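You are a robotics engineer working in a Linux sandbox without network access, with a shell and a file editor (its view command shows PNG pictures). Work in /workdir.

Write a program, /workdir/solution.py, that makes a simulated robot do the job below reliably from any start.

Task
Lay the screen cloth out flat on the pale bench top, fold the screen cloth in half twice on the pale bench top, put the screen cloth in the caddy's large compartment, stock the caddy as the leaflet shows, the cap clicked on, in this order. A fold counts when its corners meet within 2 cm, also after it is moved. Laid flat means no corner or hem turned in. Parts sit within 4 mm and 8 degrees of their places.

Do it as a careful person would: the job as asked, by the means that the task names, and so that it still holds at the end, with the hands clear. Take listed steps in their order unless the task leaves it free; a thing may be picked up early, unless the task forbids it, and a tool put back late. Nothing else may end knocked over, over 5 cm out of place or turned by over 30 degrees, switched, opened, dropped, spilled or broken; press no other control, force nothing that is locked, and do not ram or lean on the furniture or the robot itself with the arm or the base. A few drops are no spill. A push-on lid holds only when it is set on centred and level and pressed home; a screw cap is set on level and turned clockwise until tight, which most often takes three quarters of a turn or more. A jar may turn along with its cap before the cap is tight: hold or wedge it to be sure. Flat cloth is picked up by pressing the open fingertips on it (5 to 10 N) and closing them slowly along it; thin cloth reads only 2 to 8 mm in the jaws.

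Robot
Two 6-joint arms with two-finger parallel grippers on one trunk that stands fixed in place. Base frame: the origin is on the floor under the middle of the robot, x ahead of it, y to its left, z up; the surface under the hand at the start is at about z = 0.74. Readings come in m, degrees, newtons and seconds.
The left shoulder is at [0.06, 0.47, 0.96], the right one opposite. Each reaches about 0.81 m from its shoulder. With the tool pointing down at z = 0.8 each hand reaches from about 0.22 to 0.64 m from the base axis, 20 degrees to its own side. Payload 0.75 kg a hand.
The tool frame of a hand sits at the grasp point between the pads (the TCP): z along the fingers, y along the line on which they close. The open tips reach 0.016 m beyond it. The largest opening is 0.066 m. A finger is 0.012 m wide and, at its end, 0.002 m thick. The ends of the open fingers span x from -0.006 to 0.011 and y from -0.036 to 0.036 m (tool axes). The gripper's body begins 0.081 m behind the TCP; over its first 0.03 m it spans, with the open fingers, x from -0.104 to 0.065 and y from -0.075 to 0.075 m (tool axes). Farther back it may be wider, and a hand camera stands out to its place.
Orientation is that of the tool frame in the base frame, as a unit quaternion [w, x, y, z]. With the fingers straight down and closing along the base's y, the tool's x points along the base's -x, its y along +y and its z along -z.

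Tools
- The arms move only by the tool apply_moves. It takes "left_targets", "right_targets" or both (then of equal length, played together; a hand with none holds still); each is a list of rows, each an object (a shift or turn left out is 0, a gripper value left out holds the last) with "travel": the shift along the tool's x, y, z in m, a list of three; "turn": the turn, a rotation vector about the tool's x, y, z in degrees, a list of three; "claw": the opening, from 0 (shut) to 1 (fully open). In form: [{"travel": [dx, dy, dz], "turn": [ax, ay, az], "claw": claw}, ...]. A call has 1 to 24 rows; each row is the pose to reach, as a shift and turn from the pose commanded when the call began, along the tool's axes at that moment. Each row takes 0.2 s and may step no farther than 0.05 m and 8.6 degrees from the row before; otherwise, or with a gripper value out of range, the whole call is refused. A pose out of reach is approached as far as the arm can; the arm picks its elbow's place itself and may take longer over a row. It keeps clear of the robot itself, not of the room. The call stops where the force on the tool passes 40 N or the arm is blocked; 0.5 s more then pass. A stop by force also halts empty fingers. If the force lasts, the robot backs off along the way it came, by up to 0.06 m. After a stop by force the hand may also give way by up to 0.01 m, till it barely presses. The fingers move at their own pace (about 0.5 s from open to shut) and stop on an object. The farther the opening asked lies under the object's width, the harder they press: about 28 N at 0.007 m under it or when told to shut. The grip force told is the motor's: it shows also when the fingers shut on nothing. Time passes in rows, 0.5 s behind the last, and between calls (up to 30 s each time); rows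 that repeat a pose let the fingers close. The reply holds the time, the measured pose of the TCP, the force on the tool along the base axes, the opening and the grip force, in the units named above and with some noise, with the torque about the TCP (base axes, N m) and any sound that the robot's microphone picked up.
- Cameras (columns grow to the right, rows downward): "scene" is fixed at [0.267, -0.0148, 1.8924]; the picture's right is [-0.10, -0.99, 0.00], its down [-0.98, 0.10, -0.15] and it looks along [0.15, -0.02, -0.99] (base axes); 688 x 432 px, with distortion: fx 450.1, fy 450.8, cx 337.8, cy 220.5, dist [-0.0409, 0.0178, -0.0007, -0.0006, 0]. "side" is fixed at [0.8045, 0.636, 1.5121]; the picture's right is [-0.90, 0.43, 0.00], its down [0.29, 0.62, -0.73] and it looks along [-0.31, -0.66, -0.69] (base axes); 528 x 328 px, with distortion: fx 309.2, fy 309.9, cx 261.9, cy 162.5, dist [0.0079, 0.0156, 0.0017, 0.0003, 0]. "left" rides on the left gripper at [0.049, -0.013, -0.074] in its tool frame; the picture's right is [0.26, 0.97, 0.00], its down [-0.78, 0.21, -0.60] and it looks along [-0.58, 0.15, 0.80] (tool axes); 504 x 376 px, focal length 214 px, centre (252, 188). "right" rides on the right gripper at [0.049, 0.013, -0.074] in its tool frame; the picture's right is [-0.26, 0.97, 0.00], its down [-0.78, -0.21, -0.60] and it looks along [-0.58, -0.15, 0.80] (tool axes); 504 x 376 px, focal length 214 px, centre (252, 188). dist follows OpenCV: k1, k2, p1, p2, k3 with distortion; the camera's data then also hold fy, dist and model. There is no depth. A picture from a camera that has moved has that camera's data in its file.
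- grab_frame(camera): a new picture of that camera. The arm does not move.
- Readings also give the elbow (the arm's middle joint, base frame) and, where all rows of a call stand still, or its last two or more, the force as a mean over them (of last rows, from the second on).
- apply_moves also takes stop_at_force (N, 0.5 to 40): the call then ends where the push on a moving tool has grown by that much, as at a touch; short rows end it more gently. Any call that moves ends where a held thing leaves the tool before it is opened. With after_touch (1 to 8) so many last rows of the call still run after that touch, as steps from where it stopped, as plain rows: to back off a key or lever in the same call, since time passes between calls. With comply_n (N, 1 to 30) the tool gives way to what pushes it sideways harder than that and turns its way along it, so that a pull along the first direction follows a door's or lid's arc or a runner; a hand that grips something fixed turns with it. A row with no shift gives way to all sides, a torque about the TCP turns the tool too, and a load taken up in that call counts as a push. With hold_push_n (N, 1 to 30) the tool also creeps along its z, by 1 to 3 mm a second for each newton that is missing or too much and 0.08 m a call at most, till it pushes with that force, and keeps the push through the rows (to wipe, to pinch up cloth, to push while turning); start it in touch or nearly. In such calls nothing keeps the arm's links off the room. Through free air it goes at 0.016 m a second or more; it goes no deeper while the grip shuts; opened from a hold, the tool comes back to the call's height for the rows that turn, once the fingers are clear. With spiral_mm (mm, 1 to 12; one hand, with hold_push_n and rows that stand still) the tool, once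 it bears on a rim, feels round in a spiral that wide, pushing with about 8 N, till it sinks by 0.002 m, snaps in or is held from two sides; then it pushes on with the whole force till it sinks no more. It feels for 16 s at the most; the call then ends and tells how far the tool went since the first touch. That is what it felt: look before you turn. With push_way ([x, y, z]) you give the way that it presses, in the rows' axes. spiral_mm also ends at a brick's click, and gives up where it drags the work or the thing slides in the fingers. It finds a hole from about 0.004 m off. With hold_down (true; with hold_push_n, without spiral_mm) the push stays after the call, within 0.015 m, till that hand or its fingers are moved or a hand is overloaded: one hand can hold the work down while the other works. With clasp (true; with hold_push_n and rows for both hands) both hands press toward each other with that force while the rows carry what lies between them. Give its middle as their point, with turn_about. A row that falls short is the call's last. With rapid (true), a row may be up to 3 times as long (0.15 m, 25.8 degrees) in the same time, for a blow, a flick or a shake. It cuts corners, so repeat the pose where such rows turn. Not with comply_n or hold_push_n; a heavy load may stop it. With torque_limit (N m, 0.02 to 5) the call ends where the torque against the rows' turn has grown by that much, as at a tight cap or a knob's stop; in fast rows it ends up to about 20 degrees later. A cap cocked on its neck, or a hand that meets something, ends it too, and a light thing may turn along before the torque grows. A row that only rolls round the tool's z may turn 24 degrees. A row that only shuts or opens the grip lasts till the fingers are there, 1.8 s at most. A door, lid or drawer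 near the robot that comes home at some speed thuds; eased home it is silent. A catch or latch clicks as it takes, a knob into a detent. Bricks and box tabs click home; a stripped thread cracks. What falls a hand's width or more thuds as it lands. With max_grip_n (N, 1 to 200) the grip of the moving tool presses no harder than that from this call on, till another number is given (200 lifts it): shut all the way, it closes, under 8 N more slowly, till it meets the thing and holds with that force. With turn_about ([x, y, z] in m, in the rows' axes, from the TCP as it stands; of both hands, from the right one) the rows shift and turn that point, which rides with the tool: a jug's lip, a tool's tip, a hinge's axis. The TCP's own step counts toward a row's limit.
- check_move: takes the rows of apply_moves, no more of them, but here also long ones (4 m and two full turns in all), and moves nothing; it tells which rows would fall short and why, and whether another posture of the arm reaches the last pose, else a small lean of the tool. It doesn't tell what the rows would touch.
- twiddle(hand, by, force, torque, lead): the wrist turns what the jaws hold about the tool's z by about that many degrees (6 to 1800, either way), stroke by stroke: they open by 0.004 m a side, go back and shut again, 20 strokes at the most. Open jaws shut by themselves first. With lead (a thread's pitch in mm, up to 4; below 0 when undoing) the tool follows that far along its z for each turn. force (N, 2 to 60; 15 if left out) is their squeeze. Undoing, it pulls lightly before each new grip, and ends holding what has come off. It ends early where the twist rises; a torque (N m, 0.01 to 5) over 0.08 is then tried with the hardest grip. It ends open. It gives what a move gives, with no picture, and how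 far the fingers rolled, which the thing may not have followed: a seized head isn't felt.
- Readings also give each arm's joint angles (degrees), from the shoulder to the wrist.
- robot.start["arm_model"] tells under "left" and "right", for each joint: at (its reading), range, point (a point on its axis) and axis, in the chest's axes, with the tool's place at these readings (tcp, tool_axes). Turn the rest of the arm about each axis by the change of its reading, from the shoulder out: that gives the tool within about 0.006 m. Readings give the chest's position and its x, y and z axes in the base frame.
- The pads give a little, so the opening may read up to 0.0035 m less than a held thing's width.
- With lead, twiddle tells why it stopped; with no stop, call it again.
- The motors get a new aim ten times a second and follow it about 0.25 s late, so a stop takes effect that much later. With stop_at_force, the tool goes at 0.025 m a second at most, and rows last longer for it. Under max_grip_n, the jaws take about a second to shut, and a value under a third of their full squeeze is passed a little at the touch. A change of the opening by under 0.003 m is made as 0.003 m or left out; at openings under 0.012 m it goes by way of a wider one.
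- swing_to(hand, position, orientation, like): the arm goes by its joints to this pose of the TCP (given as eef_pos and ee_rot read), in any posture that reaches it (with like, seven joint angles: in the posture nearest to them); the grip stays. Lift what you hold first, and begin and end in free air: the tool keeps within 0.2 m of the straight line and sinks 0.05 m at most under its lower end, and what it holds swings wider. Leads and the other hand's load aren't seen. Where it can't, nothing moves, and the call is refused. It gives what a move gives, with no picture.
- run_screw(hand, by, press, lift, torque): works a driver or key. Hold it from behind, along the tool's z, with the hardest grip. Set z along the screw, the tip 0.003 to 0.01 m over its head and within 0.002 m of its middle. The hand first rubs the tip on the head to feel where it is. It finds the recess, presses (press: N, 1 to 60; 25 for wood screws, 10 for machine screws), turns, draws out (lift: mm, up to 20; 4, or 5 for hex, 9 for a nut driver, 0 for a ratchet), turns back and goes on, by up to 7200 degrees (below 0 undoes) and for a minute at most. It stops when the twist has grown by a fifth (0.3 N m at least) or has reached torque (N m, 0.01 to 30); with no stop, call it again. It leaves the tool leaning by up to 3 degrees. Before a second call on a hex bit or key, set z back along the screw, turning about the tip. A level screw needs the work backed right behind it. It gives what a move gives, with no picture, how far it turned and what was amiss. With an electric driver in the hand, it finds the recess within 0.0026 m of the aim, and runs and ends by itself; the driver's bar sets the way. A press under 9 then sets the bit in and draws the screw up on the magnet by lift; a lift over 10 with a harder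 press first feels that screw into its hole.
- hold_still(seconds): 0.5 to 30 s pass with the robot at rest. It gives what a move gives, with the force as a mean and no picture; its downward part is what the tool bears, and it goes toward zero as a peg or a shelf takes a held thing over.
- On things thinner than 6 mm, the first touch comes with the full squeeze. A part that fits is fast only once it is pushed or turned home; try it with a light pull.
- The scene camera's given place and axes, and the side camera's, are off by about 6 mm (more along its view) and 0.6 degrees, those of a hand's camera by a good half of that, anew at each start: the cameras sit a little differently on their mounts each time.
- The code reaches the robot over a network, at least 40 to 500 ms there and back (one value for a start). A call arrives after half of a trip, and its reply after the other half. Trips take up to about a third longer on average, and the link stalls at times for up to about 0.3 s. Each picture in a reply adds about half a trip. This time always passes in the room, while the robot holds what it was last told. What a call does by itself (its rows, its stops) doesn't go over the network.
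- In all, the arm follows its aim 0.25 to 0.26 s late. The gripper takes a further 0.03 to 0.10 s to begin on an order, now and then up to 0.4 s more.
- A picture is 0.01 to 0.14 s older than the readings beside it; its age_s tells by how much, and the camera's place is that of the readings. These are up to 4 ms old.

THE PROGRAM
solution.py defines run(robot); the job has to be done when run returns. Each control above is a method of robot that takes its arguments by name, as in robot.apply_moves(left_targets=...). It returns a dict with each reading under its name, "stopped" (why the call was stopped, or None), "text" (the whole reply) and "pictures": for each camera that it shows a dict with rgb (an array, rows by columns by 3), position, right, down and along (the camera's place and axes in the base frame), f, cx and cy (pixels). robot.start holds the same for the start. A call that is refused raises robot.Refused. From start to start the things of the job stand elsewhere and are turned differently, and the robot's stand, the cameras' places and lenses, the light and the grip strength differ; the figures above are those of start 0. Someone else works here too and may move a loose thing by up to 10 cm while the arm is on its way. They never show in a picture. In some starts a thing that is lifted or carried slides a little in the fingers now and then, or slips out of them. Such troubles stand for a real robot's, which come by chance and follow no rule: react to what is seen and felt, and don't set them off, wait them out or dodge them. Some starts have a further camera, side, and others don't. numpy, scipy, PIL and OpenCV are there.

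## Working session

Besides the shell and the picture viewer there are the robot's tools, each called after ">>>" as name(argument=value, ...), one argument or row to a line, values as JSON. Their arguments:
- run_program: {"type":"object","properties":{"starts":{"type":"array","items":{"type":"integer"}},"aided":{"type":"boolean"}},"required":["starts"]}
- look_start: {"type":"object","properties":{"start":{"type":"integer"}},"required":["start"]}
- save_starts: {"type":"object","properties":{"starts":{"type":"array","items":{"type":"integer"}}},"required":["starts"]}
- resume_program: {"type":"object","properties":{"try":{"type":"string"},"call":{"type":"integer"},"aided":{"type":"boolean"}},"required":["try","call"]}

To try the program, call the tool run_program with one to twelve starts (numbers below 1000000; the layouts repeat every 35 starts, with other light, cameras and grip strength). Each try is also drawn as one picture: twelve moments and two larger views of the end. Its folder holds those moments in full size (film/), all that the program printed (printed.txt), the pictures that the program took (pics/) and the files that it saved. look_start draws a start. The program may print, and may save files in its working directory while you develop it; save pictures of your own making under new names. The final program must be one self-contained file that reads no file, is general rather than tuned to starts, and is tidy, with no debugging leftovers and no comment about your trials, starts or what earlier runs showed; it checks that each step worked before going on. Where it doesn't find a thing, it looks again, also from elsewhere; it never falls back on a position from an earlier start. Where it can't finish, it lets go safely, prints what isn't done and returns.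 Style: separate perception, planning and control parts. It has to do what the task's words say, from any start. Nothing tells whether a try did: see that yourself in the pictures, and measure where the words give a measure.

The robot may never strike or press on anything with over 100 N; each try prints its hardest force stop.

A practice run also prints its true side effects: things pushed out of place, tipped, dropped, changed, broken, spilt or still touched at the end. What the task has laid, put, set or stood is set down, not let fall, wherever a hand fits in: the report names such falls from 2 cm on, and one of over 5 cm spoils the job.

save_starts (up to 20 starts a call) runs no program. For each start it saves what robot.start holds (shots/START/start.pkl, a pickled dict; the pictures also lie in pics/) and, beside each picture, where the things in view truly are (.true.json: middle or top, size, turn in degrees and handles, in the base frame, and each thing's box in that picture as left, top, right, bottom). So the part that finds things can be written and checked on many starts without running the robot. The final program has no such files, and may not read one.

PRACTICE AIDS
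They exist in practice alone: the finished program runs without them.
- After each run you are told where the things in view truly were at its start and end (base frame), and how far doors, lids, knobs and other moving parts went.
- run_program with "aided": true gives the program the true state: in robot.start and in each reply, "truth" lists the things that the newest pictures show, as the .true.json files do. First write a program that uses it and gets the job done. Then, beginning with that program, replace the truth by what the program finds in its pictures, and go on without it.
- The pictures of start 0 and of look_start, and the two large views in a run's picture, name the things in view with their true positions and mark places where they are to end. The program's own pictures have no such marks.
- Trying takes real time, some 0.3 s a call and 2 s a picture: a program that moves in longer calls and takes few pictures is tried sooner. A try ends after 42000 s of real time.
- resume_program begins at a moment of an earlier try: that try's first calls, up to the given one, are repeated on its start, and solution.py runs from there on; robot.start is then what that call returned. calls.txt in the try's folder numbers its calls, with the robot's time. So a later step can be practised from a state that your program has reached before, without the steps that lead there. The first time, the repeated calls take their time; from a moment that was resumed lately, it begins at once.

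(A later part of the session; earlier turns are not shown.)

```bash
cd /workdir; cat src/50_control.py; cat dev/build.py dev/dbg.py dev/und.py dev/t13.py dev/sum6.py; ls -d runs/* 2>/dev/null | tail -3; ls
```

```text
# ======================================================================================
# Control: soft arms that follow true poses
# ======================================================================================

ROW_TIME, ROWS_PER_CALL = 0.2, 24
ROW_SHIFT, ROW_TURN = 0.048, 8.2


def quaternion(axes):
    x, y, z, w = Rotation.from_matrix(axes).as_quat()
    return [float(w), float(x), float(y), float(z)]


def eased(count):
    """Shares of a way after each of count rows, with a soft start and stop."""
    t = np.arange(1, count + 1) / count
    return t - 0.6 * np.sin(2 * np.pi * t) / (2 * np.pi)


def rows_needed(start, goal, speed):
    turn = np.degrees(length(turn_vector(start.axes.T @ goal.axes)))
    return int(np.ceil(1.6 * max(length(goal.place - start.place) / (speed * ROW_TIME), turn / 7.0, 0.6)))


def straight(start, goal, speed=0.15, count=None):
    """Poses that take the fingertips along a straight line."""
    turn = turn_vector(start.axes.T @ goal.axes)
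    return [Pose.with_tip(start.tip + t * (goal.tip - start.tip), start.axes @ turn_matrix(t * turn))
            for t in eased(count or rows_needed(start, goal, speed))]


def around(side, start, goal, speed=0.2):
    """Poses that take the hand round its shoulder, never twisting the wrist past its stop."""
    def coordinates(pose):
        reach = pose.place - SHOULDER[side]
        axes = rot_z(-heading(reach)) @ pose.axes
        axis = np.cross(-UP, axes[:, 2])
        lean = unit(axis) * np.arctan2(length(axis), -axes[2, 2])
        twist = heading((turn_matrix(-lean) @ axes @ FINGERS_DOWN)[:, 0])
        return np.r_[heading(reach), length(reach[:2]), reach[2], twist, lean]

    def pose_at(c):
        return Pose(SHOULDER[side] + at_height(c[1] * direction(c[0]), c[2]),
                    rot_z(c[0]) @ turn_matrix(c[4:]) @ rot_z(c[3]) @ FINGERS_DOWN)

    first, change = coordinates(start), coordinates(goal) - coordinates(start)
    fine = [pose_at(first + t * change) for t in np.linspace(0, 1, 9)]
    count = int(np.ceil(sum(rows_needed(a, b, speed) - 0.5 for a, b in zip(fine, fine[1:]))))
    return [pose_at(first + t * change) for t in eased(count)]


class Arm:
    """One arm: its errors, where it was told to be, and where the motors say it is."""

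    def __init__(self, side):
        self.side, self.errors = side, ArmErrors(side)
        self.joints = self.command = self.aim = None
        self.way, self.trim = np.ones(6), np.zeros(6)
        self.width = self.opening = FULL_OPENING
        self.force, self.in_step, self.misses = np.zeros(3), False, 0

    def update(self, reply):
        w, x, y, z = reply[self.side + "_ee_rot"]
        read = Pose(np.array(reply[self.side + "_eef_pos"]), Rotation.from_quat([x, y, z, w]).as_matrix())
        self.joints, self.width = inverse(self.side, read), reply[self.side + "_gripper_width"]
        self.force = np.array(reply.get(self.side + "_mean force", reply[self.side + "_contact_force"]))

    @property
    def pose(self):
        return self.errors.true_pose(self.joints)

    @property
    def goal(self):
        return self.errors.true_pose(self.aim)

    @property
    def held_up(self):
        """By how much something keeps the fingertips above their goal."""
        return self.pose.tip[2] - self.goal.tip[2]

    def lag(self):
        """By how much each joint stays off its command, from weight and from friction."""
        shoulder, elbow, wrist = gravity_levers(self.aim)
        sag = np.array([0, 3.0 * shoulder, 1.6 * elbow, 0, 1.2 * wrist, 0])
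        friction = np.array([0.13, 0.17 + 1.7 * shoulder, 0.45, 0.08, 0.2, 0.18])
        return sag - friction * self.way + self.trim

    def command_for(self, pose):
        """Take aim at a true pose and give the pose to command for it."""
        aim = self.errors.motor_angles(pose)
        self.way = np.clip(self.way + (aim - self.aim) / 0.08, -1, 1)
        self.aim = aim
        return forward(self.side, aim - self.lag())

    def lost_command(self):
        """After a stop, the commanded pose is the measured one."""
        self.aim, self.way, self.in_step = self.joints.copy(), np.zeros(6), False
        self.command = forward(self.side, self.aim)


class Rig:
    """The robot: moves in true poses, and pictures with true camera poses."""

    def __init__(self, robot):
        self.robot, self.arms = robot, {side: Arm(side) for side in SIDES}
        self.scene_pose, self.reply, self.heard = None, None, ""
        self.take(robot.start)
        for arm in self.arms.values():
            arm.lost_command()

    def take(self, reply):
        self.reply, self.heard = reply, self.heard + str(reply.get("heard") or "")
        for arm in self.arms.values():
            arm.update(reply)
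        return reply

    @property
    def errors(self):
        return {side: arm.errors for side, arm in self.arms.items()}

    @property
    def goals(self):
        return {side: arm.goal for side, arm in self.arms.items()}

    def swing(self, side, pose):
        """Go to a pose through free air, if there is a way; this also makes the commanded pose known exactly."""
        arm = self.arms[side]
        before = arm.command, arm.aim, arm.way, arm.trim, False
        for short in (0.0, 0.01, 0.03):
            arm.trim, arm.in_step = np.zeros(6), True
            arm.command = arm.command_for(pose.shifted(short * unit(SHOULDER[side] - pose.place)))
            try:
                if self.take(self.robot.swing_to(hand=side, position=arm.command.place.tolist(),
                                                 orientation=quaternion(arm.command.axes)))["stopped"]:
                    arm.lost_command()
                return
            except self.robot.Refused:
                log('REFUSED swing', side, traceback.format_exc()[-300:])  #D
                arm.command, arm.aim, arm.way, arm.trim, arm.in_step = before

    def play(self, paths, openings=None, **options):
        """Follow a list of true poses with each hand named; openings gives widths, one or one a row."""
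        openings = openings or {}
        count = max([len(path) for path in paths.values()] + [np.size(widths) for widths in openings.values()])
        padded = lambda items: list(items) + [items[-1]] * (count - len(items))
        sides = [side for side in SIDES if side in paths or side in openings]
        commands = {side: [self.arms[side].command_for(pose) for pose in padded(paths[side])] if side in paths
                    else [self.arms[side].command] * count for side in sides}
        widths = {side: padded(np.atleast_1d(openings[side])) for side in openings}
        steps, last = [], {side: self.arms[side].command for side in sides}
        for i in range(count):
            pieces = max(self.pieces(last[side], commands[side][i]) for side in sides)
            for k in range(1, pieces + 1):
                steps.append({side: (self.between(last[side], commands[side][i], k / pieces),
                                     widths[side][i] if side in widths else None) for side in sides})
            last = {side: commands[side][i] for side in sides}
        size = int(np.ceil(len(steps) / np.ceil(len(steps) / ROWS_PER_CALL)))
        for first in range(0, len(steps), size):
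            chunk = steps[first:first + size]
            rows = {side + "_targets": [self.row(self.arms[side], *step[side]) for step in chunk] for side in sides}
            reply = self.take(self.robot.apply_moves(**rows, **options))
            for side in sides:
                self.arms[side].command, width = chunk[-1][side]
                if width is not None:
                    self.arms[side].opening = width
                if reply["stopped"]:
                    self.arms[side].lost_command()
            if reply["stopped"]:
                break
        return reply

    @staticmethod
    def pieces(start, goal):
        turn = np.degrees(length(turn_vector(start.axes.T @ goal.axes)))
        return int(max(length(goal.place - start.place) / ROW_SHIFT, turn / ROW_TURN)) + 1

    @staticmethod
    def between(start, goal, share):
        return Pose(start.place + share * (goal.place - start.place),
                    start.axes @ turn_matrix(share * turn_vector(start.axes.T @ goal.axes)))

    @staticmethod
    def row(arm, pose, width):
        row = {"travel": arm.command.local(pose.place).tolist(),
               "turn": np.degrees(turn_vector(arm.command.axes.T @ pose.axes)).tolist()}
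        if width is not None:
            row["claw"] = float(np.clip(width / FULL_OPENING, 0, 1))
        return row

    def move(self, side, *poses, speed=0.15, opening=None, **options):
        """Go straight through the poses, one after the other."""
        stations = [self.arms[side].goal, *poses]
        path = [pose for a, b in zip(stations, stations[1:]) for pose in straight(a, b, speed)]
        return self.play({side: path}, None if opening is None else {side: opening}, **options)

    def glide(self, goals, speed=0.15, openings=None, **options):
        """Take each hand named straight to its goal, all in the same time."""
        count = max(rows_needed(self.arms[side].goal, goal, speed) for side, goal in goals.items())
        return self.play({side: straight(self.arms[side].goal, goal, count=count) for side, goal in goals.items()},
                         openings, **options)

    def travel(self, goals, speed=0.25, openings=None):
        """Take each hand named round its shoulder to its goal, clear of the other arm."""
        paths = transit(self.goals, goals, speed)
        if paths is None:
            for side, path in ways_home(self.goals, speed):
                self.play({side: path})
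            paths = transit(self.goals, goals, speed)
        if paths is None:
            raise Mishap("the arms are in each other's way")
        return self.play(paths, openings)

    def resume(self, side):
        """After a stop or a move that fell short, make the commanded pose known again."""
        self.swing(side, self.arms[side].pose.shifted(UP * 0.01))

    def withdraw(self, side):
        """Draw the hand back along its fingers to a safe height."""
        arm = self.arms[side]
        if arm.pose.tip[2] < SAFE_Z - 0.018:
            self.move(side, backed_off(self.goals, side))
        if not arm.in_step or length(arm.pose.tip - arm.goal.tip) > 0.006:
            self.resume(side)
            if arm.pose.tip[2] < SAFE_Z - 0.018:
                self.move(side, backed_off(self.goals, side))

    def stow(self, *sides):
        for side in sides:
            self.withdraw(side)
        away = [side for side in sides if length(self.arms[side].goal.place - stowed(side).place) > 0.02]
        if away:
            self.travel({side: stowed(side) for side in away}, speed=0.3)
        for side in sides:
            if not self.arms[side].in_step:
                self.swing(side, stowed(side))

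    def fetch(self, side, pose, opening):
        """Bring one empty hand to a pose in free air, with the other out of the way."""
        self.stow(*(other for other in SIDES if other != side))
        self.withdraw(side)
        self.travel({side: pose}, openings={side: opening})
        self.withdraw(side)

    def settle(self, side, tolerance=0.001, tries=3):
        """Trim the command until the hand is at its goal, unless it is so far off that something must be in its way."""
        arm = self.arms[side]
        for _ in range(tries):
            if not tolerance < length(arm.pose.tip - arm.goal.tip) < 0.009:
                break
            error = arm.aim - arm.joints
            turned = (error * arm.way < 0) & (abs(error) > 0.1)
            arm.trim -= np.where(turned, 0.0, error * (abs(error) > 0.03))
            arm.way = np.where(turned, np.sign(error), arm.way)
            self.play({side: [arm.goal] * 2})

    def ease_down(self, side, pose, tolerance=0.003, tries=3):
        """Come down to a pose in free air by small steps, trimming the command after each; anew if the hand ends off it.
        The way is aslant, so that each joint keeps turning one way and its friction stays the same."""
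        arm = self.arms[side]
        slope = at_height(0.32 * direction(heading(pose.place - SHOULDER[side]) + 72), 1)
        self.move(side, pose.shifted(slope * 0.0125), speed=0.05)
        for height in (0.007, 0.0045, 0.0022, 0.0):
            before, station = arm.joints, pose.shifted(slope * height)
            self.play({side: straight(arm.goal, station, speed=0.04) + [station]})
            error = arm.aim - arm.joints
            ahead = (abs(arm.joints - before) < 0.03) & (error * arm.way < 0)
            log('ease', height, mm(arm.pose.tip - station.tip), 'err', error.round(2), 'moved', (arm.joints - before).round(2), 'way', arm.way.round(1), 'trim', arm.trim.round(2))  #D
            arm.trim -= np.clip(0.7 * error, -0.4, 0.4) * ~ahead
        if tries > 1 and length((arm.pose.tip - pose.tip) * [1, 1, 0.5]) > tolerance:
            log('ease again')  #D
            self.ease_down(side, pose, tolerance, tries - 1)

    def grip(self, openings, rows=3, **options):
        """Take the fingers of each hand named to a width, evenly over some rows."""
        widths = {side: np.linspace(self.arms[side].width, width, rows + 1)[1:] for side, width in openings.items()}
        return self.play({}, widths, **options)

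    def look(self, camera, frames=1):
        pictures = [self.robot.grab_frame(camera=camera)["pictures"][camera] for _ in range(frames)]
        rgb = np.mean([picture["rgb"] for picture in pictures], axis=0, dtype=np.float32)
        view = View({**pictures[-1], "rgb": unclipped(rgb)})
        if camera in SIDES:
            axes = view.pose.axes @ CAMERA_AXES[camera].T
            view.joints = inverse(camera, Pose(view.pose.place - axes @ CAMERA_PLACE[camera], axes))
            arm = self.arms[camera]
            view.pose, view.hidden = arm.errors.camera_pose(view.joints), finger_mask(view, arm.errors.camera_on_hand(), arm.width)
        elif self.scene_pose is not None:
            view.pose = self.scene_pose
        return view
import glob,sys,os
def source(skip=()):
    return ''.join(open(f).read() for f in sorted(glob.glob('/workdir/src/*.py')))
if __name__=='__main__':
    s=source()
    if len(sys.argv)==1: pass
    open('/workdir/dev/lib.py','w').write(s)
    if 'final' in sys.argv: s=''.join(l for l in s.splitlines(True) if not l.rstrip().endswith('#D')); s=s.replace('except Mishap as mishap:','except Mishap:'); sys.argv.remove('final')
    for e in sys.argv[1:]: s+='\n\n'+open(e).read()
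    open('/workdir/solution.py','w').write(s)
    compile(s,'solution.py','exec')
import pickle, time, os, traceback
from PIL import Image
np.set_printoptions(precision=4, suppress=True, linewidth=250)
T0=time.time(); NP=[0]; RIG=[None]; TRUTH={}
def mm(a): return np.round(1000*np.asarray(a,float),1).tolist()
def log(*a):
    r=RIG[0]
    with open('log.txt','a') as f: print('[%d t%.0f]'%(r.robot.n,r.reply['t']) if r else '',*a,file=f)
def thing(rig,name): return TRUTH.get(name)
def true_part(rig,part):
    t=TRUTH.get(part.name)
    return 'TRUE(%s foot %.1f tilt %s%s)'%(mm(t['centre'][:2]),1000*t['foot_top_z'][0],t['tilt'],'' if t['n']==rig.robot.n else ' old') if t else 'TRUE?'
def shot(view,tag,pieces=(),k=1):
    im=np.ascontiguousarray(np.clip(view.rgb,0,255).astype(np.uint8))
    for P,c in pieces: cv2.polylines(im,[cv2.convexHull((view.project(P).clip(-2000,2000)*16).astype(np.int32))],True,(255,0,255),1,cv2.LINE_AA,4)
    Image.fromarray(im).save('s%03d_%s.jpg'%(RIG[0].robot.n,tag),quality=92)
def pack(v): return dict(rgb=np.clip(v.rgb+0.5,0,255).astype(np.uint8),place=v.pose.place,axes=v.pose.axes,focal=v.focal,centre=v.centre,dist=v.distortion,hidden=v.hidden)
def state(rig):
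    return dict(scene=(rig.scene_pose.place,rig.scene_pose.axes),arms={s:dict(e=a.errors.values,cmd=(a.command.place,a.command.axes),aim=a.aim,way=a.way,trim=a.trim,opening=a.opening) for s,a in rig.arms.items()})
def load_state(rig,name):
    d=pickle.load(open(name,'rb')); rig.scene_pose=Pose(*d['scene'])
    for s,a in rig.arms.items():
        v=d['arms'][s]; a.errors.values=v['e']; a.command=Pose(*v['cmd']); a.aim=v['aim']; a.way=v['way']; a.trim=v['trim']; a.opening=v['opening']; a.in_step=True
    rig.robot.n=d['n']; return d
class Counted:
    def __init__(s,robot,base=0): s._r=robot; s.n=base; s.start=robot.start; s.Refused=robot.Refused; s.note(robot.start)
    def note(s,r):
        for t in r.get('truth') or []: TRUTH[t['name']]={**t,'n':s.n}
    def __getattr__(s,k):
        f=getattr(s._r,k)
        def g(**kw):
            r=f(**kw); s.n+=1; s.note(r); L=r['text'].split('\n'); i=[j for j,l in enumerate(L) if l.startswith('chest axes')]
            note=[l for l in L[i[0]+1:] if not l.startswith('stops so far')] if i else []
            if note or r.get('stopped'): log('NOTE',k,' | '.join(note)[:400],'STOPPED',r.get('stopped'),{a:b for a,b in r.items() if 'sound' in a or 'hear' in a})
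            return r
        return g
def begin(robot,path=None):
    rig=RIG[0]=Rig(Counted(robot))
    if path: rig.extra=load_state(rig,'/workdir/runs/'+path)
    return rig
def checkpoint(rig,name,**extra):
    rig.take(rig.robot.hold_still(seconds=0.5))
    pickle.dump({**state(rig),'n':rig.robot.n,**extra},open(name+'.pkl','wb')); log('CHECKPOINT',name,'real %.0f'%(time.time()-T0))
def top_view(view,marks=(),lo=(0.2,-0.6),hi=(0.75,0.5),cell=0.0015,outline=None):
    g=Grid(np.array(lo),np.array(hi),cell); im=np.clip(cv2.remap(view.rgb.astype(np.float32),g.pixels(view),None,cv2.INTER_CUBIC),0,255).astype(np.uint8)
    if outline is not None: cv2.polylines(im,[(g.index(outline.points)[:,::-1]*16).astype(np.int32)],True,(0,0,255),1,cv2.LINE_AA,4)
    for k,m in enumerate(marks):
        p=tuple(int(v) for v in g.index(np.array(m))[::-1]); cv2.circle(im,p,3,(255,0,0),1); cv2.putText(im,str(k),(p[0]+4,p[1]-4),0,.4,(255,0,0),1)
    return im
def top(rig,tag,view=None,extra=(),**kw):
    view=view or rig.look('scene'); c=TRUTH.get('screen cloth') or {}
    Image.fromarray(top_view(view,list(c.get('own_corners',[]))+list(extra),**kw)).save('s%03d_%s_top.jpg'%(rig.robot.n,tag),quality=92)
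    return view
def keep(view,tag,h=None):
    rig=RIG[0]; d=dict(view=pack(view),truth={k:v for k,v in TRUTH.items()},n=rig.robot.n)
    if h is not None:
        hand=h.arm.pose; g=h.held.carried(h.grip,hand)
        d.update(part=h.part.name,side=h.side,hand=(hand.place,hand.axes),guess=(g.foot,g.axis),width=h.arm.width,seated=[p.name for p in h.bench.seated],caddy=(h.bench.caddy.middle,h.bench.caddy.yaw))
    pickle.dump(d,open('k%03d_%s.pkl'%(rig.robot.n,tag),'wb'))
def tc():
    t=TRUTH.get('screen cloth'); return np.array(t['own_corners'])
def clog(tag):
    t=TRUTH.get('screen cloth')
    if t: C=tc(); log(tag,'corners',np.round(C*1000).astype(int).tolist(),'gaps',np.round(1000*length(C[:,None]-C[None])[np.triu_indices(4,1)]).astype(int).tolist(),'open',t['lies_open'],'top',t['top_z'],'' if t['n']==RIG[0].robot.n else 'old')
def csnap(scene,bench,tag,extra=()):
    rig=RIG[0]; o=bench.cloth; clog(tag)
    if o is None: return
    l,b=o.sides(); log(tag,'area %.3f'%(o.area/CLOTH_SIDE**2),'sides',mm(l),'bulge',mm(b),'miss',mm(-o.depth(o.full_corners())),'FLAT' if lies_flat(o) else '')
    top(rig,tag,scene,lo=bench.place(-0.02,1.04),hi=bench.place(0.46,0.08),cell=0.0016)
    pickle.dump(dict(view=pack(scene),outline=o.points,truth=dict(TRUTH),held=np.array(extra),corner=bench.corner,tray=(bench.tray.middle,bench.tray.yaw),caddy=(bench.caddy.middle,bench.caddy.yaw)),open('c%03d_%s.pkl'%(rig.robot.n,tag),'wb'))
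FILM=[]
def film(rig,tag,cams):
    if tag in FILM:
        for c in cams:
            try: shot(rig.look(c),tag+'_'+c[0])
            except rig.robot.Refused: pass
        clog(tag)
def rejoin(robot,path,n):
    rig=begin(robot,path); rig.robot.n=n
    for s in SIDES: rig.arms[s].lost_command(); rig.arms[s].opening=rig.arms[s].width; rig.resume(s)
    return rig
SNAPS=itertools.count()
def stage_hook(rig,bench,k): checkpoint(rig,'st%d_%d'%(k,rig.robot.n+1),faces=bench.fold_faces)
def layers(bench,order):
    C=tc()*1000; m,inw=bench.cloth.side_facing(bench.fold_faces); m=m*1000; rt=np.array([inw[1],-inw[0]])
    log('LAYERS u',np.round((C[order,:2]-m)@inw).astype(int),'v',np.round((C[order,:2]-m)@rt).astype(int),'z',np.round(C[order,2]-740).astype(int),'max %.0f'%length(C[:,None]-C[None]).max(),'top',TRUTH['screen cloth']['top_z'],'share %.2f'%(4*bench.cloth.share),mm(bench.cloth.box()))
def layer_order():
    C=tc(); r=np.argsort(C[:,1]); R=sorted(r[:2],key=lambda i:C[i,2]); L=sorted(r[2:],key=lambda i:C[i,2]); return [R[1],R[0],L[0],L[1]]
def mid_hook(bench): pass
USE_TRUTH=[False]
def rise_hook(rig,bench,view,corner,yaw,seen):
    shot(view,'peek'); z=None; i=None
    if 'screen cloth' in TRUTH:
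        C=tc(); m=length(C[:,:2]-corner)<0.06; z=C[m,2]-BENCH_Z; i=(corner-C[m,:2])@direction(yaw)
    log('RISE',mm(seen.rise),'true',None if z is None else mm(z),'pointed','%s%s'%('P' if seen.pointed else 'b','S' if seen.shaded else 'l'),'in',None if i is None else mm(i),'lack',mm(-bench.cloth.depth(corner)[0]),'yaw %.0f share %.2f'%(yaw,bench.cloth.share))
    pickle.dump(dict(view=pack(view),truth=dict(TRUTH),outline=bench.cloth.points,corner=corner,out=direction(yaw),scene=rig.scene_pose.place,sview=pack(bench.scene)),open('p%03d.pkl'%rig.robot.n,'wb'))

def lee(o): return round(1000*next((l for l in np.arange(-0.009,0.03,0.0005) if lies_folded(o,2,l)),0.099),1)

LOOKED=[None]
_see_spread=see_spread
def see_spread(view,corner,way):
    if RIG[0]: pickle.dump(dict(views={'top':pack(view)},truth=dict(TRUTH),corner=corner,sview=pack(view)),open('v%04d.pkl'%RIG[0].robot.n,'wb'))
    return _see_spread(view,corner,way)
import ast,sys,builtins,collections
src=open('/workdir/solution.py' if len(sys.argv)<2 else sys.argv[1]).read(); T=ast.parse(src)
top=set(dir(builtins)); defs={}
def targets(n):
    return [x.id for x in ast.walk(n) if isinstance(x,ast.Name) and isinstance(x.ctx,ast.Store)]
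for n in T.body:
    if isinstance(n,(ast.FunctionDef,ast.ClassDef)): names=[n.name]
    elif isinstance(n,(ast.Import,ast.ImportFrom)): names=[(a.asname or a.name).split('.')[0] for a in n.names]
    elif isinstance(n,ast.Assign): names=sum([targets(t) for t in n.targets],[])
    else: names=[]
    for k in names:
        if k in defs: print('TWICE',k)
        defs[k]=n.lineno
top|=set(defs); used=collections.Counter(x.id for x in ast.walk(T) if isinstance(x,ast.Name) and isinstance(x.ctx,ast.Load))
attrs=collections.Counter(x.attr for x in ast.walk(T) if isinstance(x,ast.Attribute) and isinstance(x.ctx,ast.Load))
print('unused',[k for k in defs if not used[k]])
def check(f):
    loc=set(targets(f))|{a.arg for x in ast.walk(f) if isinstance(x,ast.arguments) for a in x.args+x.kwonlyargs+[y for y in (x.vararg,x.kwarg) if y]}|{x.name for x in ast.walk(f) if isinstance(x,(ast.FunctionDef,ast.ExceptHandler)) and x.name and x is not f}
    ld={x.id for x in ast.walk(f) if isinstance(x,ast.Name) and isinstance(x.ctx,ast.Load)}
    if ld-loc-top: print('UNDEFINED',f.name,ld-loc-top)
    if loc-ld-{'_','self'}: print('unused local',f.name,loc-ld-{'_','self'})
    if (loc&set(defs)): print('shadow',f.name,loc&set(defs))
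for n in T.body:
    if isinstance(n,ast.FunctionDef): check(n)
    if isinstance(n,ast.ClassDef):
        for m in n.body:
            if isinstance(m,ast.FunctionDef):
                check(m)
                if not attrs[m.name] and not m.name.startswith('__'): print('unused method',n.name,m.name)
            if isinstance(m,ast.AnnAssign) and not attrs[m.target.id]: print('unused field',n.name,m.target.id)
print('unread attrs',{x.attr for x in ast.walk(T) if isinstance(x,ast.Attribute) and isinstance(x.ctx,ast.Store) and not attrs[x.attr]})
L=src.split('\n'); print('lines',len(L),'longest',max(map(len,L)),'over120',sum(len(l)>120 for l in L),'over135',sum(len(l)>135 for l in L))
class Enough(Exception): pass
FILM+=['ridge']; CAP_T=5200
ORDER=[None]
def f1(rig,bench):
    grips=needed(plan_first_fold(rig.errors,bench))[0]; key,tw=bar_between(grips); F=tc()
    r=np.argsort(F[:,:2]@direction(key[3])); f=lambda i:F[i,:2]@direction(key[3]+90); o=sorted(r[:2],key=f)+sorted(r[2:],key=f)   # Lb Lt Rb Rt
    ORDER[0]=[o[3],o[2],o[0],o[1]]; log('FLATZ',mm(F[ORDER[0],2]-BENCH_Z),'bar',round(key[3])); fold_once(rig,bench)
def mid_hook(bench): layers(bench,ORDER[0]); LAST[0]=bench.cloth
def q(k):
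    def g(bench):
        if LAST[0] is not bench.cloth: layers(bench,ORDER[0])
        LAST[0]=bench.cloth; return OLD[k][2](bench)
    return g
OLD=list(CLOTH_STEPS); LAST=[None]
for k in (1,2,3,4): CLOTH_STEPS[k]=(OLD[k][0],f1 if k==1 else OLD[k][1],q(k))
_spread=spread_once
def spread_once(rig,*a):
    if rig.reply['t']>CAP_T: raise Enough()
    return _spread(rig,*a)
_run=run
def run(robot):
    try: _run(robot)
    except Exception: log(traceback.format_exc())
    log('real',time.time()-T0)
# whole history: sum6.py RUN [v]
import sys,glob,re
V=len(sys.argv)>2
for d in sorted(glob.glob('/workdir/runs/%s_start*'%sys.argv[1]),key=lambda s:int(s.split('start')[1])):
    out=[]; act=''; gap=[]
    if V and d.split('start')[1] not in sys.argv[2:] and sys.argv[2]!='v': continue
    for l in open(d+'/log.txt'):
        if re.match(r'\S*(Error|Trouble|Mishap)',l): out.append(l.strip()[:70])
        m=re.match(r'\[(\d+) t(\d+)\] (.*)',l)
        if not m: continue
        r=m[3]
        if r.startswith('DID'):
            w=r.split(); act+={'shallow':'S','deep':'D','strip':'1:','pull':'p','slide':'sl'}.get(w[1],w[1])+(w[2][0] if w[1] in('shallow','deep') else '')
        elif k:=re.match('MISHAP (fold it in half again|fold it in half|put it in the caddy|make its corners) (.*)',r):
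            if 'does not lie' not in k[2]: out.append('X%s(%s)'%({21:'F2',15:'F1',19:'C',16:'E'}[len(k[1])],k[2][-28:]))
        elif r.startswith('MISHAP'): act+='X'
        elif (k:=re.match(r'f(\d+) area ([\d.]+) .*miss \[(.*)\] *(FLAT)?',r)):
            a=float(k[2])
            if V: out.append('%s%s%.0f%s%s'%('#%s:'%k[1] if int(k[1])%10==0 else '',act,100*a,'/%.0f'%max(map(float,k[3].split(','))) if a>0.9 else '','F' if k[4] else ''))
            act=''
        elif k:=re.match(r'RISE (\S+) true (\[.*?\]|None)',r):
            if float(r.split()[-1])<0.5: out.append('%sr%s(%s)'%(act,k[1].split('.')[0],'%.0f'%max(eval(k[2])) if eval(k[2]) else ''))
        elif r.startswith('SPREAD'): out.append('sp%.0f'%float(r.split()[1]))
        elif r.startswith('LAYERS'): gap.append(re.search(r'max (\d+)',r)[1])
        elif k:=re.match(r'f\d+ corners .* gaps \[(.*)\] open',r): g=sorted(map(int,k[1].split(',')))
        elif k:=re.match('STEP (.*) (True|False)',r):
            n={'lay':'FLAT','put':'C','mak':'E'}.get(k[1][:3],'F2' if 'again' in k[1] else 'F1')
            out.append('%s@%s'%(n,m[2]) if n=='FLAT' else '%s%s%s'%(n,'+' if k[2]=='True' else '-',g[1] if n=='F1' else '>'.join(gap))); gap=[]
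        elif r.startswith(('AGAIN','ALL STOCKED','END')): out.append(r[:60]+'@'+m[2])
    print(d.split('start')[1],'|',' '.join(out))
runs/115_start191
runs/115_start192
runs/115_start193
dev
pics
runs
shots
solution.py
src
src_ctx16
src_ctx17
src_ctx18
src_ctx20
src_ctx21
src_ctx23
src_ctx26
src_ctx27
src_ctx29
start0
view
```

```bash
cd /workdir/dev; python3 sum6.py 115; python3 sum6.py 112; cat ../runs/115_start191/printed.txt | tail -20; ls ../runs/115_start191 | grep -v '^[cspvk][0-9]' | head -20
```

```text
182 | FLAT@887 F1-75 FLAT@1603 F1+20 F2+23 r23(24) E-23>23 FLAT@3249 F1+17 F2-47 FLAT@3880 F1+10 F2+17 r6(18) E+18>18 sp12 C+19>19 END [] real 7069@4650
183 | FLAT@546 F1+6 F2+13 r8(10) E+13>13 sp8 C+11>11 END [] real 1678@1184
184 | FLAT@869 F1+14 F2+14 r12(13) E+14>14 sp11 C+13>13 END [] real 2102@1495
185 | FLAT@1328 F1-23 FLAT@1461 F1+6 F2+19 E-21>21 FLAT@2968 F1-19 FLAT@5425 F1-11
186 | FLAT@2107 F1+16 F2-42 FLAT@2870 F1+15 XF2(he first fold has been upset) FLAT@4293 F1+5 F2+19 E-20>20 FLAT@5157 F1+5 F2-43
187 | FLAT@916 F1+12 F2+17 E-17>17 FLAT@1522 F1+8 XF2(ay to do that with the cloth) XF2(ay to do that with the cloth) XF2(ay to do that with the cloth) XF2(ay to do that with the cloth) FLAT@2293 F1+3 XF2(ay to do that with the cloth) XF2(ay to do that with the cloth) XF2(ay to do that with the cloth) XF2(ay to do that with the cloth) FLAT@2672 F1+6 F2+15 E-42>42 FLAT@4119 F1+16 F2-44 FLAT@4740 F1+10 F2+14 E-17>17
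188 | FLAT@576 F1-23 FLAT@2064 F1+6 F2+8 E-8>8
189 | FLAT@1834 F1+5 F2+11 E-11>11 FLAT@2524 F1+21 F2+15 r11(11) E+14>14 sp6 C+15>15 END [] real 4822@3317
190 | FLAT@894 F1+10 F2-126 FLAT@2003 F1+9 F2-25 FLAT@3150 F1-12 FLAT@3798 F1+7 F2+10 r11(13) E+12>12 sp9 C+15>15 END [] real 6976@4490
191 | FLAT@698 F1+21 XF2(he first fold has been upset) FLAT@2099 F1-20 FLAT@3190 F1+10 F2+26 E-33>33 FLAT@3762 F1+7 XF2(ay to do that with the cloth) XF2(ay to do that with the cloth) XF2(ay to do that with the cloth) XF2(ay to do that with the cloth) FLAT@4599 F1+15 F2-65 FLAT@5092 F1+5 F2-128
192 | <run_path>.Trouble: the cameras could not be calibrated on the bench t END ['lay the cloth out flat', 'fold it in half', 'fold it i@173
193 | FLAT@730 F1+6 F2-50 FLAT@1482 F1+13 F2+21 XE(rs have not caught the cloth) XE(rs have not caught the cloth) XE(rs have not caught the cloth) E-21>21>23>50>50 FLAT@3158 F1+5 F2+12 E-12>12 FLAT@3752 F1+8 F2-43 FLAT@4928 F1+24 F2-48
calls.txt
film
film.png
log.txt
pics
printed.txt
ready.pkl
solution.py
st1_1251.pkl
st1_1467.pkl
st1_1799.pkl
st1_1988.pkl
st1_301.pkl
st1_841.pkl
st2_1267.pkl
st2_1483.pkl
st2_1815.pkl
st2_2004.pkl
st2_318.pkl
st3_1290.pklTraceback (most recent call last):
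  File "/workdir/dev/sum6.py", line 7, in <module>
    for l in open(d+'/log.txt'):
             ~~~~^^^^^^^^^^^^^^
FileNotFoundError: [Errno 2] No such file or directory: '/workdir/runs/112_start151/log.txt'
```

```bash
cd /workdir/runs/115_start191; cat printed.txt; grep -n "NOTE" log.txt | head -20; python3 - <<'E'
import pickle,glob,re
import numpy as np
last=None
for f in sorted(glob.glob('c*_f*.pkl'),key=lambda s:int(re.match(r'c(\d+)',s)[1])):
    d=pickle.load(open(f,'rb')); 
    t={k:v for k,v in d['truth'].items() if 'bulb' in k or 'blower' in k}
    s=[(k,np.round(v['centre'],3).tolist(),v.get('tilt')) for k,v in t.items()]
    if s!=last: print(f,s)
    last=s
E
```

```text
169:[350 t831] NOTE apply_moves stopped in row 4 (right hand): the held thing left the tool; the commanded pose is now the measured one STOPPED stopped in row 4 (right hand): the held thing left the tool; the commanded pose is now the measured one {}
177:[365 t864] NOTE apply_moves stopped in row 4 (left hand): the held thing left the tool; the commanded pose is now the measured one STOPPED stopped in row 4 (left hand): the held thing left the tool; the commanded pose is now the measured one {}
341:[700 t1742] NOTE apply_moves stopped in row 1 (right hand): the held thing left the tool; the commanded pose is now the measured one STOPPED stopped in row 1 (right hand): the held thing left the tool; the commanded pose is now the measured one {}
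467:[942 t2372] NOTE apply_moves stopped in row 15 (right hand): the held thing left the tool; the commanded pose is now the measured one STOPPED stopped in row 15 (right hand): the held thing left the tool; the commanded pose is now the measured one {}
808:[1561 t3978] NOTE apply_moves stopped in row 3 (right hand): the held thing left the tool; the commanded pose is now the measured one STOPPED stopped in row 3 (right hand): the held thing left the tool; the commanded pose is now the measured one {}
c162_f0.pkl [('air bulb', [0.402, 0.288, 0.764], 93)]
c177_f1.pkl [('air bulb', [0.402, 0.277, 0.767], 81)]
```

```bash
cd /workdir; cat dev/a23.py | head -40; cat dev/ed.py; grep -n "F2 plan\|MISHAP\|DID fp\|STEP\|REGRIP" runs/115_start187/log.txt | sed -n 1,60p | cut -c1-200
```

```text
from fake import *
import lib,time,glob,pickle,re,sys
lib.log=lambda *a:None; lib.mm=lambda a:np.round(1000*np.asarray(a,float)).astype(int).tolist()
def loadc(f):
    d=pickle.load(open(f,'rb')); b=fake_bench(0,0); b.corner=d['corner']; b.tray=replace(TRAY,middle=d['tray'][0],yaw=d['tray'][1]); b.caddy=replace(CADDY,middle=d['caddy'][0],yaw=d['caddy'][1])
    b.loose={BRUSH:resting(BRUSH,b.tray.middle,BENCH_Z+LINING)}; b.cloth=Outline(d['outline'])
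    v=d['view']; V=View.__new__(View); V.rgb=v['rgb']; V.pose=Pose(v['place'],v['axes']); V.focal=v['focal']; V.centre=v['centre']; V.distortion=v['dist']; V.cache={}; V.hidden=v['hidden']; V.joints=None
    return b,V,d
def files(run): return sorted(glob.glob('/workdir/runs/%s_start*/c*.pkl'%run),key=lambda f:(int(re.search(r'start(\d+)',f)[1]),int(re.search(r'/c(\d+)',f)[1])))
if __name__=='__main__':
  for f in files('041')[::2]:
    b,V,d=loadc(f); t=time.time(); g=plan_deep_hold(ERR,b,d['held'].reshape(-1,2),0); H=whole_hems(b.cloth,d['held'].reshape(-1,2))
    if b.cloth.share<0.68 and not g: continue
    out='%s:%s %.2f hems %s'%(re.search(r'start(\d+)',f)[1],f.split('_')[-1][:-4],b.cloth.share,[round(float(c),1) for c,_ in H[:4]])
    if g:
        paths,key=raising_bar(ERR,b,g); start,tw=bar_between(g); ways=TOWARDS if (b.cloth.middle-start[:2])@direction(start[3]+90)>0 else AWAY
        key[4]=0.265; P=plan_bar_lay(ERR,b,key,tw,0.22,ways,sheet_shape(0.265,0.22,0.115),[(0,0.067),(0,0.058),(-0.035,0.008),(-0.035,0.002)])
        out+=' %s %s'%('near' if ways is TOWARDS else 'far',P and (P[1],[(lib.mm(P[0][s][-1].tip[:2]),round(float(P[0][s][-1].axes[2,1]),2)) for s in SIDES]))
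    t1=time.time()-t; t=time.time(); F=b.cloth.frame()
    if b.cloth.share>0.68: out+=' pulls %s'%[bool(plan_pull(ERR,b,c)) for c in (F[::2],F[1::2])]
    print(out,'%.1f %.1f'%(t1,time.time()-t))
  b,V,d=loadc(glob.glob('/workdir/runs/041_start1/c*_f2.pkl')[0]); c=d['truth']['swab tube']['centre']; p=V.project(np.array([c[0],c[1],0.83])).round().astype(int)
  T=tints(V)[p[1]-7:p[1]+8:2,p[0]-7:p[0]+8:2]; np.set_printoptions(precision=2,suppress=True,linewidth=200); print(V.rgb[p[1],p[0]]); print(T[3:5,2:6].reshape(-1,3).T); print(TUBE)
def sub(p,*pairs):
    p='/workdir/'+p; s=open(p).read()
    for a,b in pairs:
        assert s.count(a)==1,(p,a,s.count(a)); s=s.replace(a,b)
    open(p,'w').write(s)
def cut(p,a,b,new):
    p='/workdir/'+p; s=open(p).read(); i=s.index(a); j=s.index(b,i) if b else len(s); open(p,'w').write(s[:i]+new+s[j:])

def rep(p,a,b): sub('src/'+p,(a,b))
61:[160 t346] MISHAP the fingers have not caught the cloth
79:[195 t423] MISHAP the fingers have not caught the cloth
188:[402 t916] STEP lay the cloth out flat True [295.7, 295.9] lee 99.0
204:[419 t957] STEP fold it in half True [147.9, 301.6] lee 99.0
210:[420 t960] F2 plan [396.2, -18.3] -32 [30, -7] [[361.0, -88.2], [471.0, -121.8]] -107
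220:[444 t1011] STEP fold it in half again True [154.5, 156.3] lee 3.0
230:[458 t1038] STEP make its corners meet False [153.4, 153.9] lee 1.0
244:[482 t1101] MISHAP the fingers have not caught the cloth
252:[498 t1141] MISHAP the fingers have not caught the cloth
337:[660 t1522] STEP lay the cloth out flat True [295.5, 298.6] lee 99.0
352:[676 t1559] STEP fold it in half True [150.7, 299.5] lee 99.0
358:[677 t1562] F2 plan [393.1, -17.9] -32 [30, -7] [[361.0, -88.2], [471.0, -121.8]] -107
363:[687 t1581] MISHAP a layer has slipped out of the fingers
368:[698 t1604] DID fp
375:[703 t1613] F2 plan [378.7, -9.6] -32 [30, -7] [[361.0, -88.2], [471.0, -121.8]] -107
379:[711 t1633] MISHAP the fingers have not caught the cloth
384:[722 t1655] DID fp
390:[727 t1663] F2 plan [366.2, -5.5] -32 [25, -12] [[361.0, -88.2], [471.0, -121.8]] -107
393:[734 t1682] MISHAP the fingers have not caught the cloth
398:[745 t1703] DID fp
401:[750 t1711] MISHAP fold it in half again the hands have no way to do that with the cloth
405:[753 t1715] MISHAP fold it in half again the hands have no way to do that with the cloth
409:[756 t1719] MISHAP fold it in half again the hands have no way to do that with the cloth
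413:[759 t1722] MISHAP fold it in half again the hands have no way to do that with the cloth
541:[1004 t2293] STEP lay the cloth out flat True [295.0, 298.0] lee 99.0
557:[1021 t2330] STEP fold it in half True [151.5, 300.2] lee 99.0
563:[1022 t2334] F2 plan [392.6, -16.9] -32 [30, -7] [[361.0, -88.2], [471.0, -121.8]] -107
568:[1032 t2353] MISHAP a layer has slipped out of the fingers
573:[1043 t2377] DID fp
576:[1048 t2386] MISHAP fold it in half again the hands have no way to do that with the cloth
580:[1051 t2390] MISHAP fold it in half again the hands have no way to do that with the cloth
584:[1054 t2394] MISHAP fold it in half again the hands have no way to do that with the cloth
588:[1057 t2397] MISHAP fold it in half again the hands have no way to do that with the cloth
654:[1179 t2672] STEP lay the cloth out flat True [289.0, 298.0] lee 99.0
669:[1195 t2709] STEP fold it in half True [150.7, 300.0] lee 99.0
675:[1196 t2712] F2 plan [394.2, -16.8] -31 [30, -7] [[361.0, -88.2], [471.0, -121.8]] -107
680:[1206 t2731] MISHAP a layer has slipped out of the fingers
685:[1217 t2755] DID fp
692:[1222 t2764] F2 plan [378.8, -6.8] -33 [30, -7] [[361.0, -88.2], [471.0, -121.8]] -107
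702:[1246 t2817] STEP fold it in half again True [151.0, 153.2] lee -2.0
712:[1260 t2845] STEP make its corners meet False [159.5, 166.9] lee 11.5
1012:[1815 t4119] STEP lay the cloth out flat True [291.3, 297.1] lee 99.0
1027:[1831 t4156] STEP fold it in half True [149.9, 299.2] lee 99.0
1033:[1832 t4159] F2 plan [393.9, -17.8] -32 [30, -7] [[361.0, -88.2], [471.0, -121.8]] -107
1042:[1855 t4213] STEP fold it in half again False [157.1, 172.5] lee 21.5
1047:[1862 t4233] MISHAP the fingers have not caught the cloth
1089:[1929 t4408] MISHAP the cloth is not in the fingers, or the hand was stopped: stopped in row 17 (left hand): the held thing left the tool; the commanded pose is now the measured one
1157:[2072 t4740] STEP lay the cloth out flat True [295.8, 297.1] lee 99.0
1172:[2089 t4778] STEP fold it in half True [151.5, 297.5] lee 99.0
1178:[2090 t4781] F2 plan [395.4, -21.4] -32 [30, -7] [[361.0, -88.2], [471.0, -121.8]] -107
1187:[2113 t4830] STEP fold it in half again True [152.5, 157.8] lee 6.0
1197:[2127 t4857] STEP make its corners meet False [153.5, 159.6] lee 4.0
```

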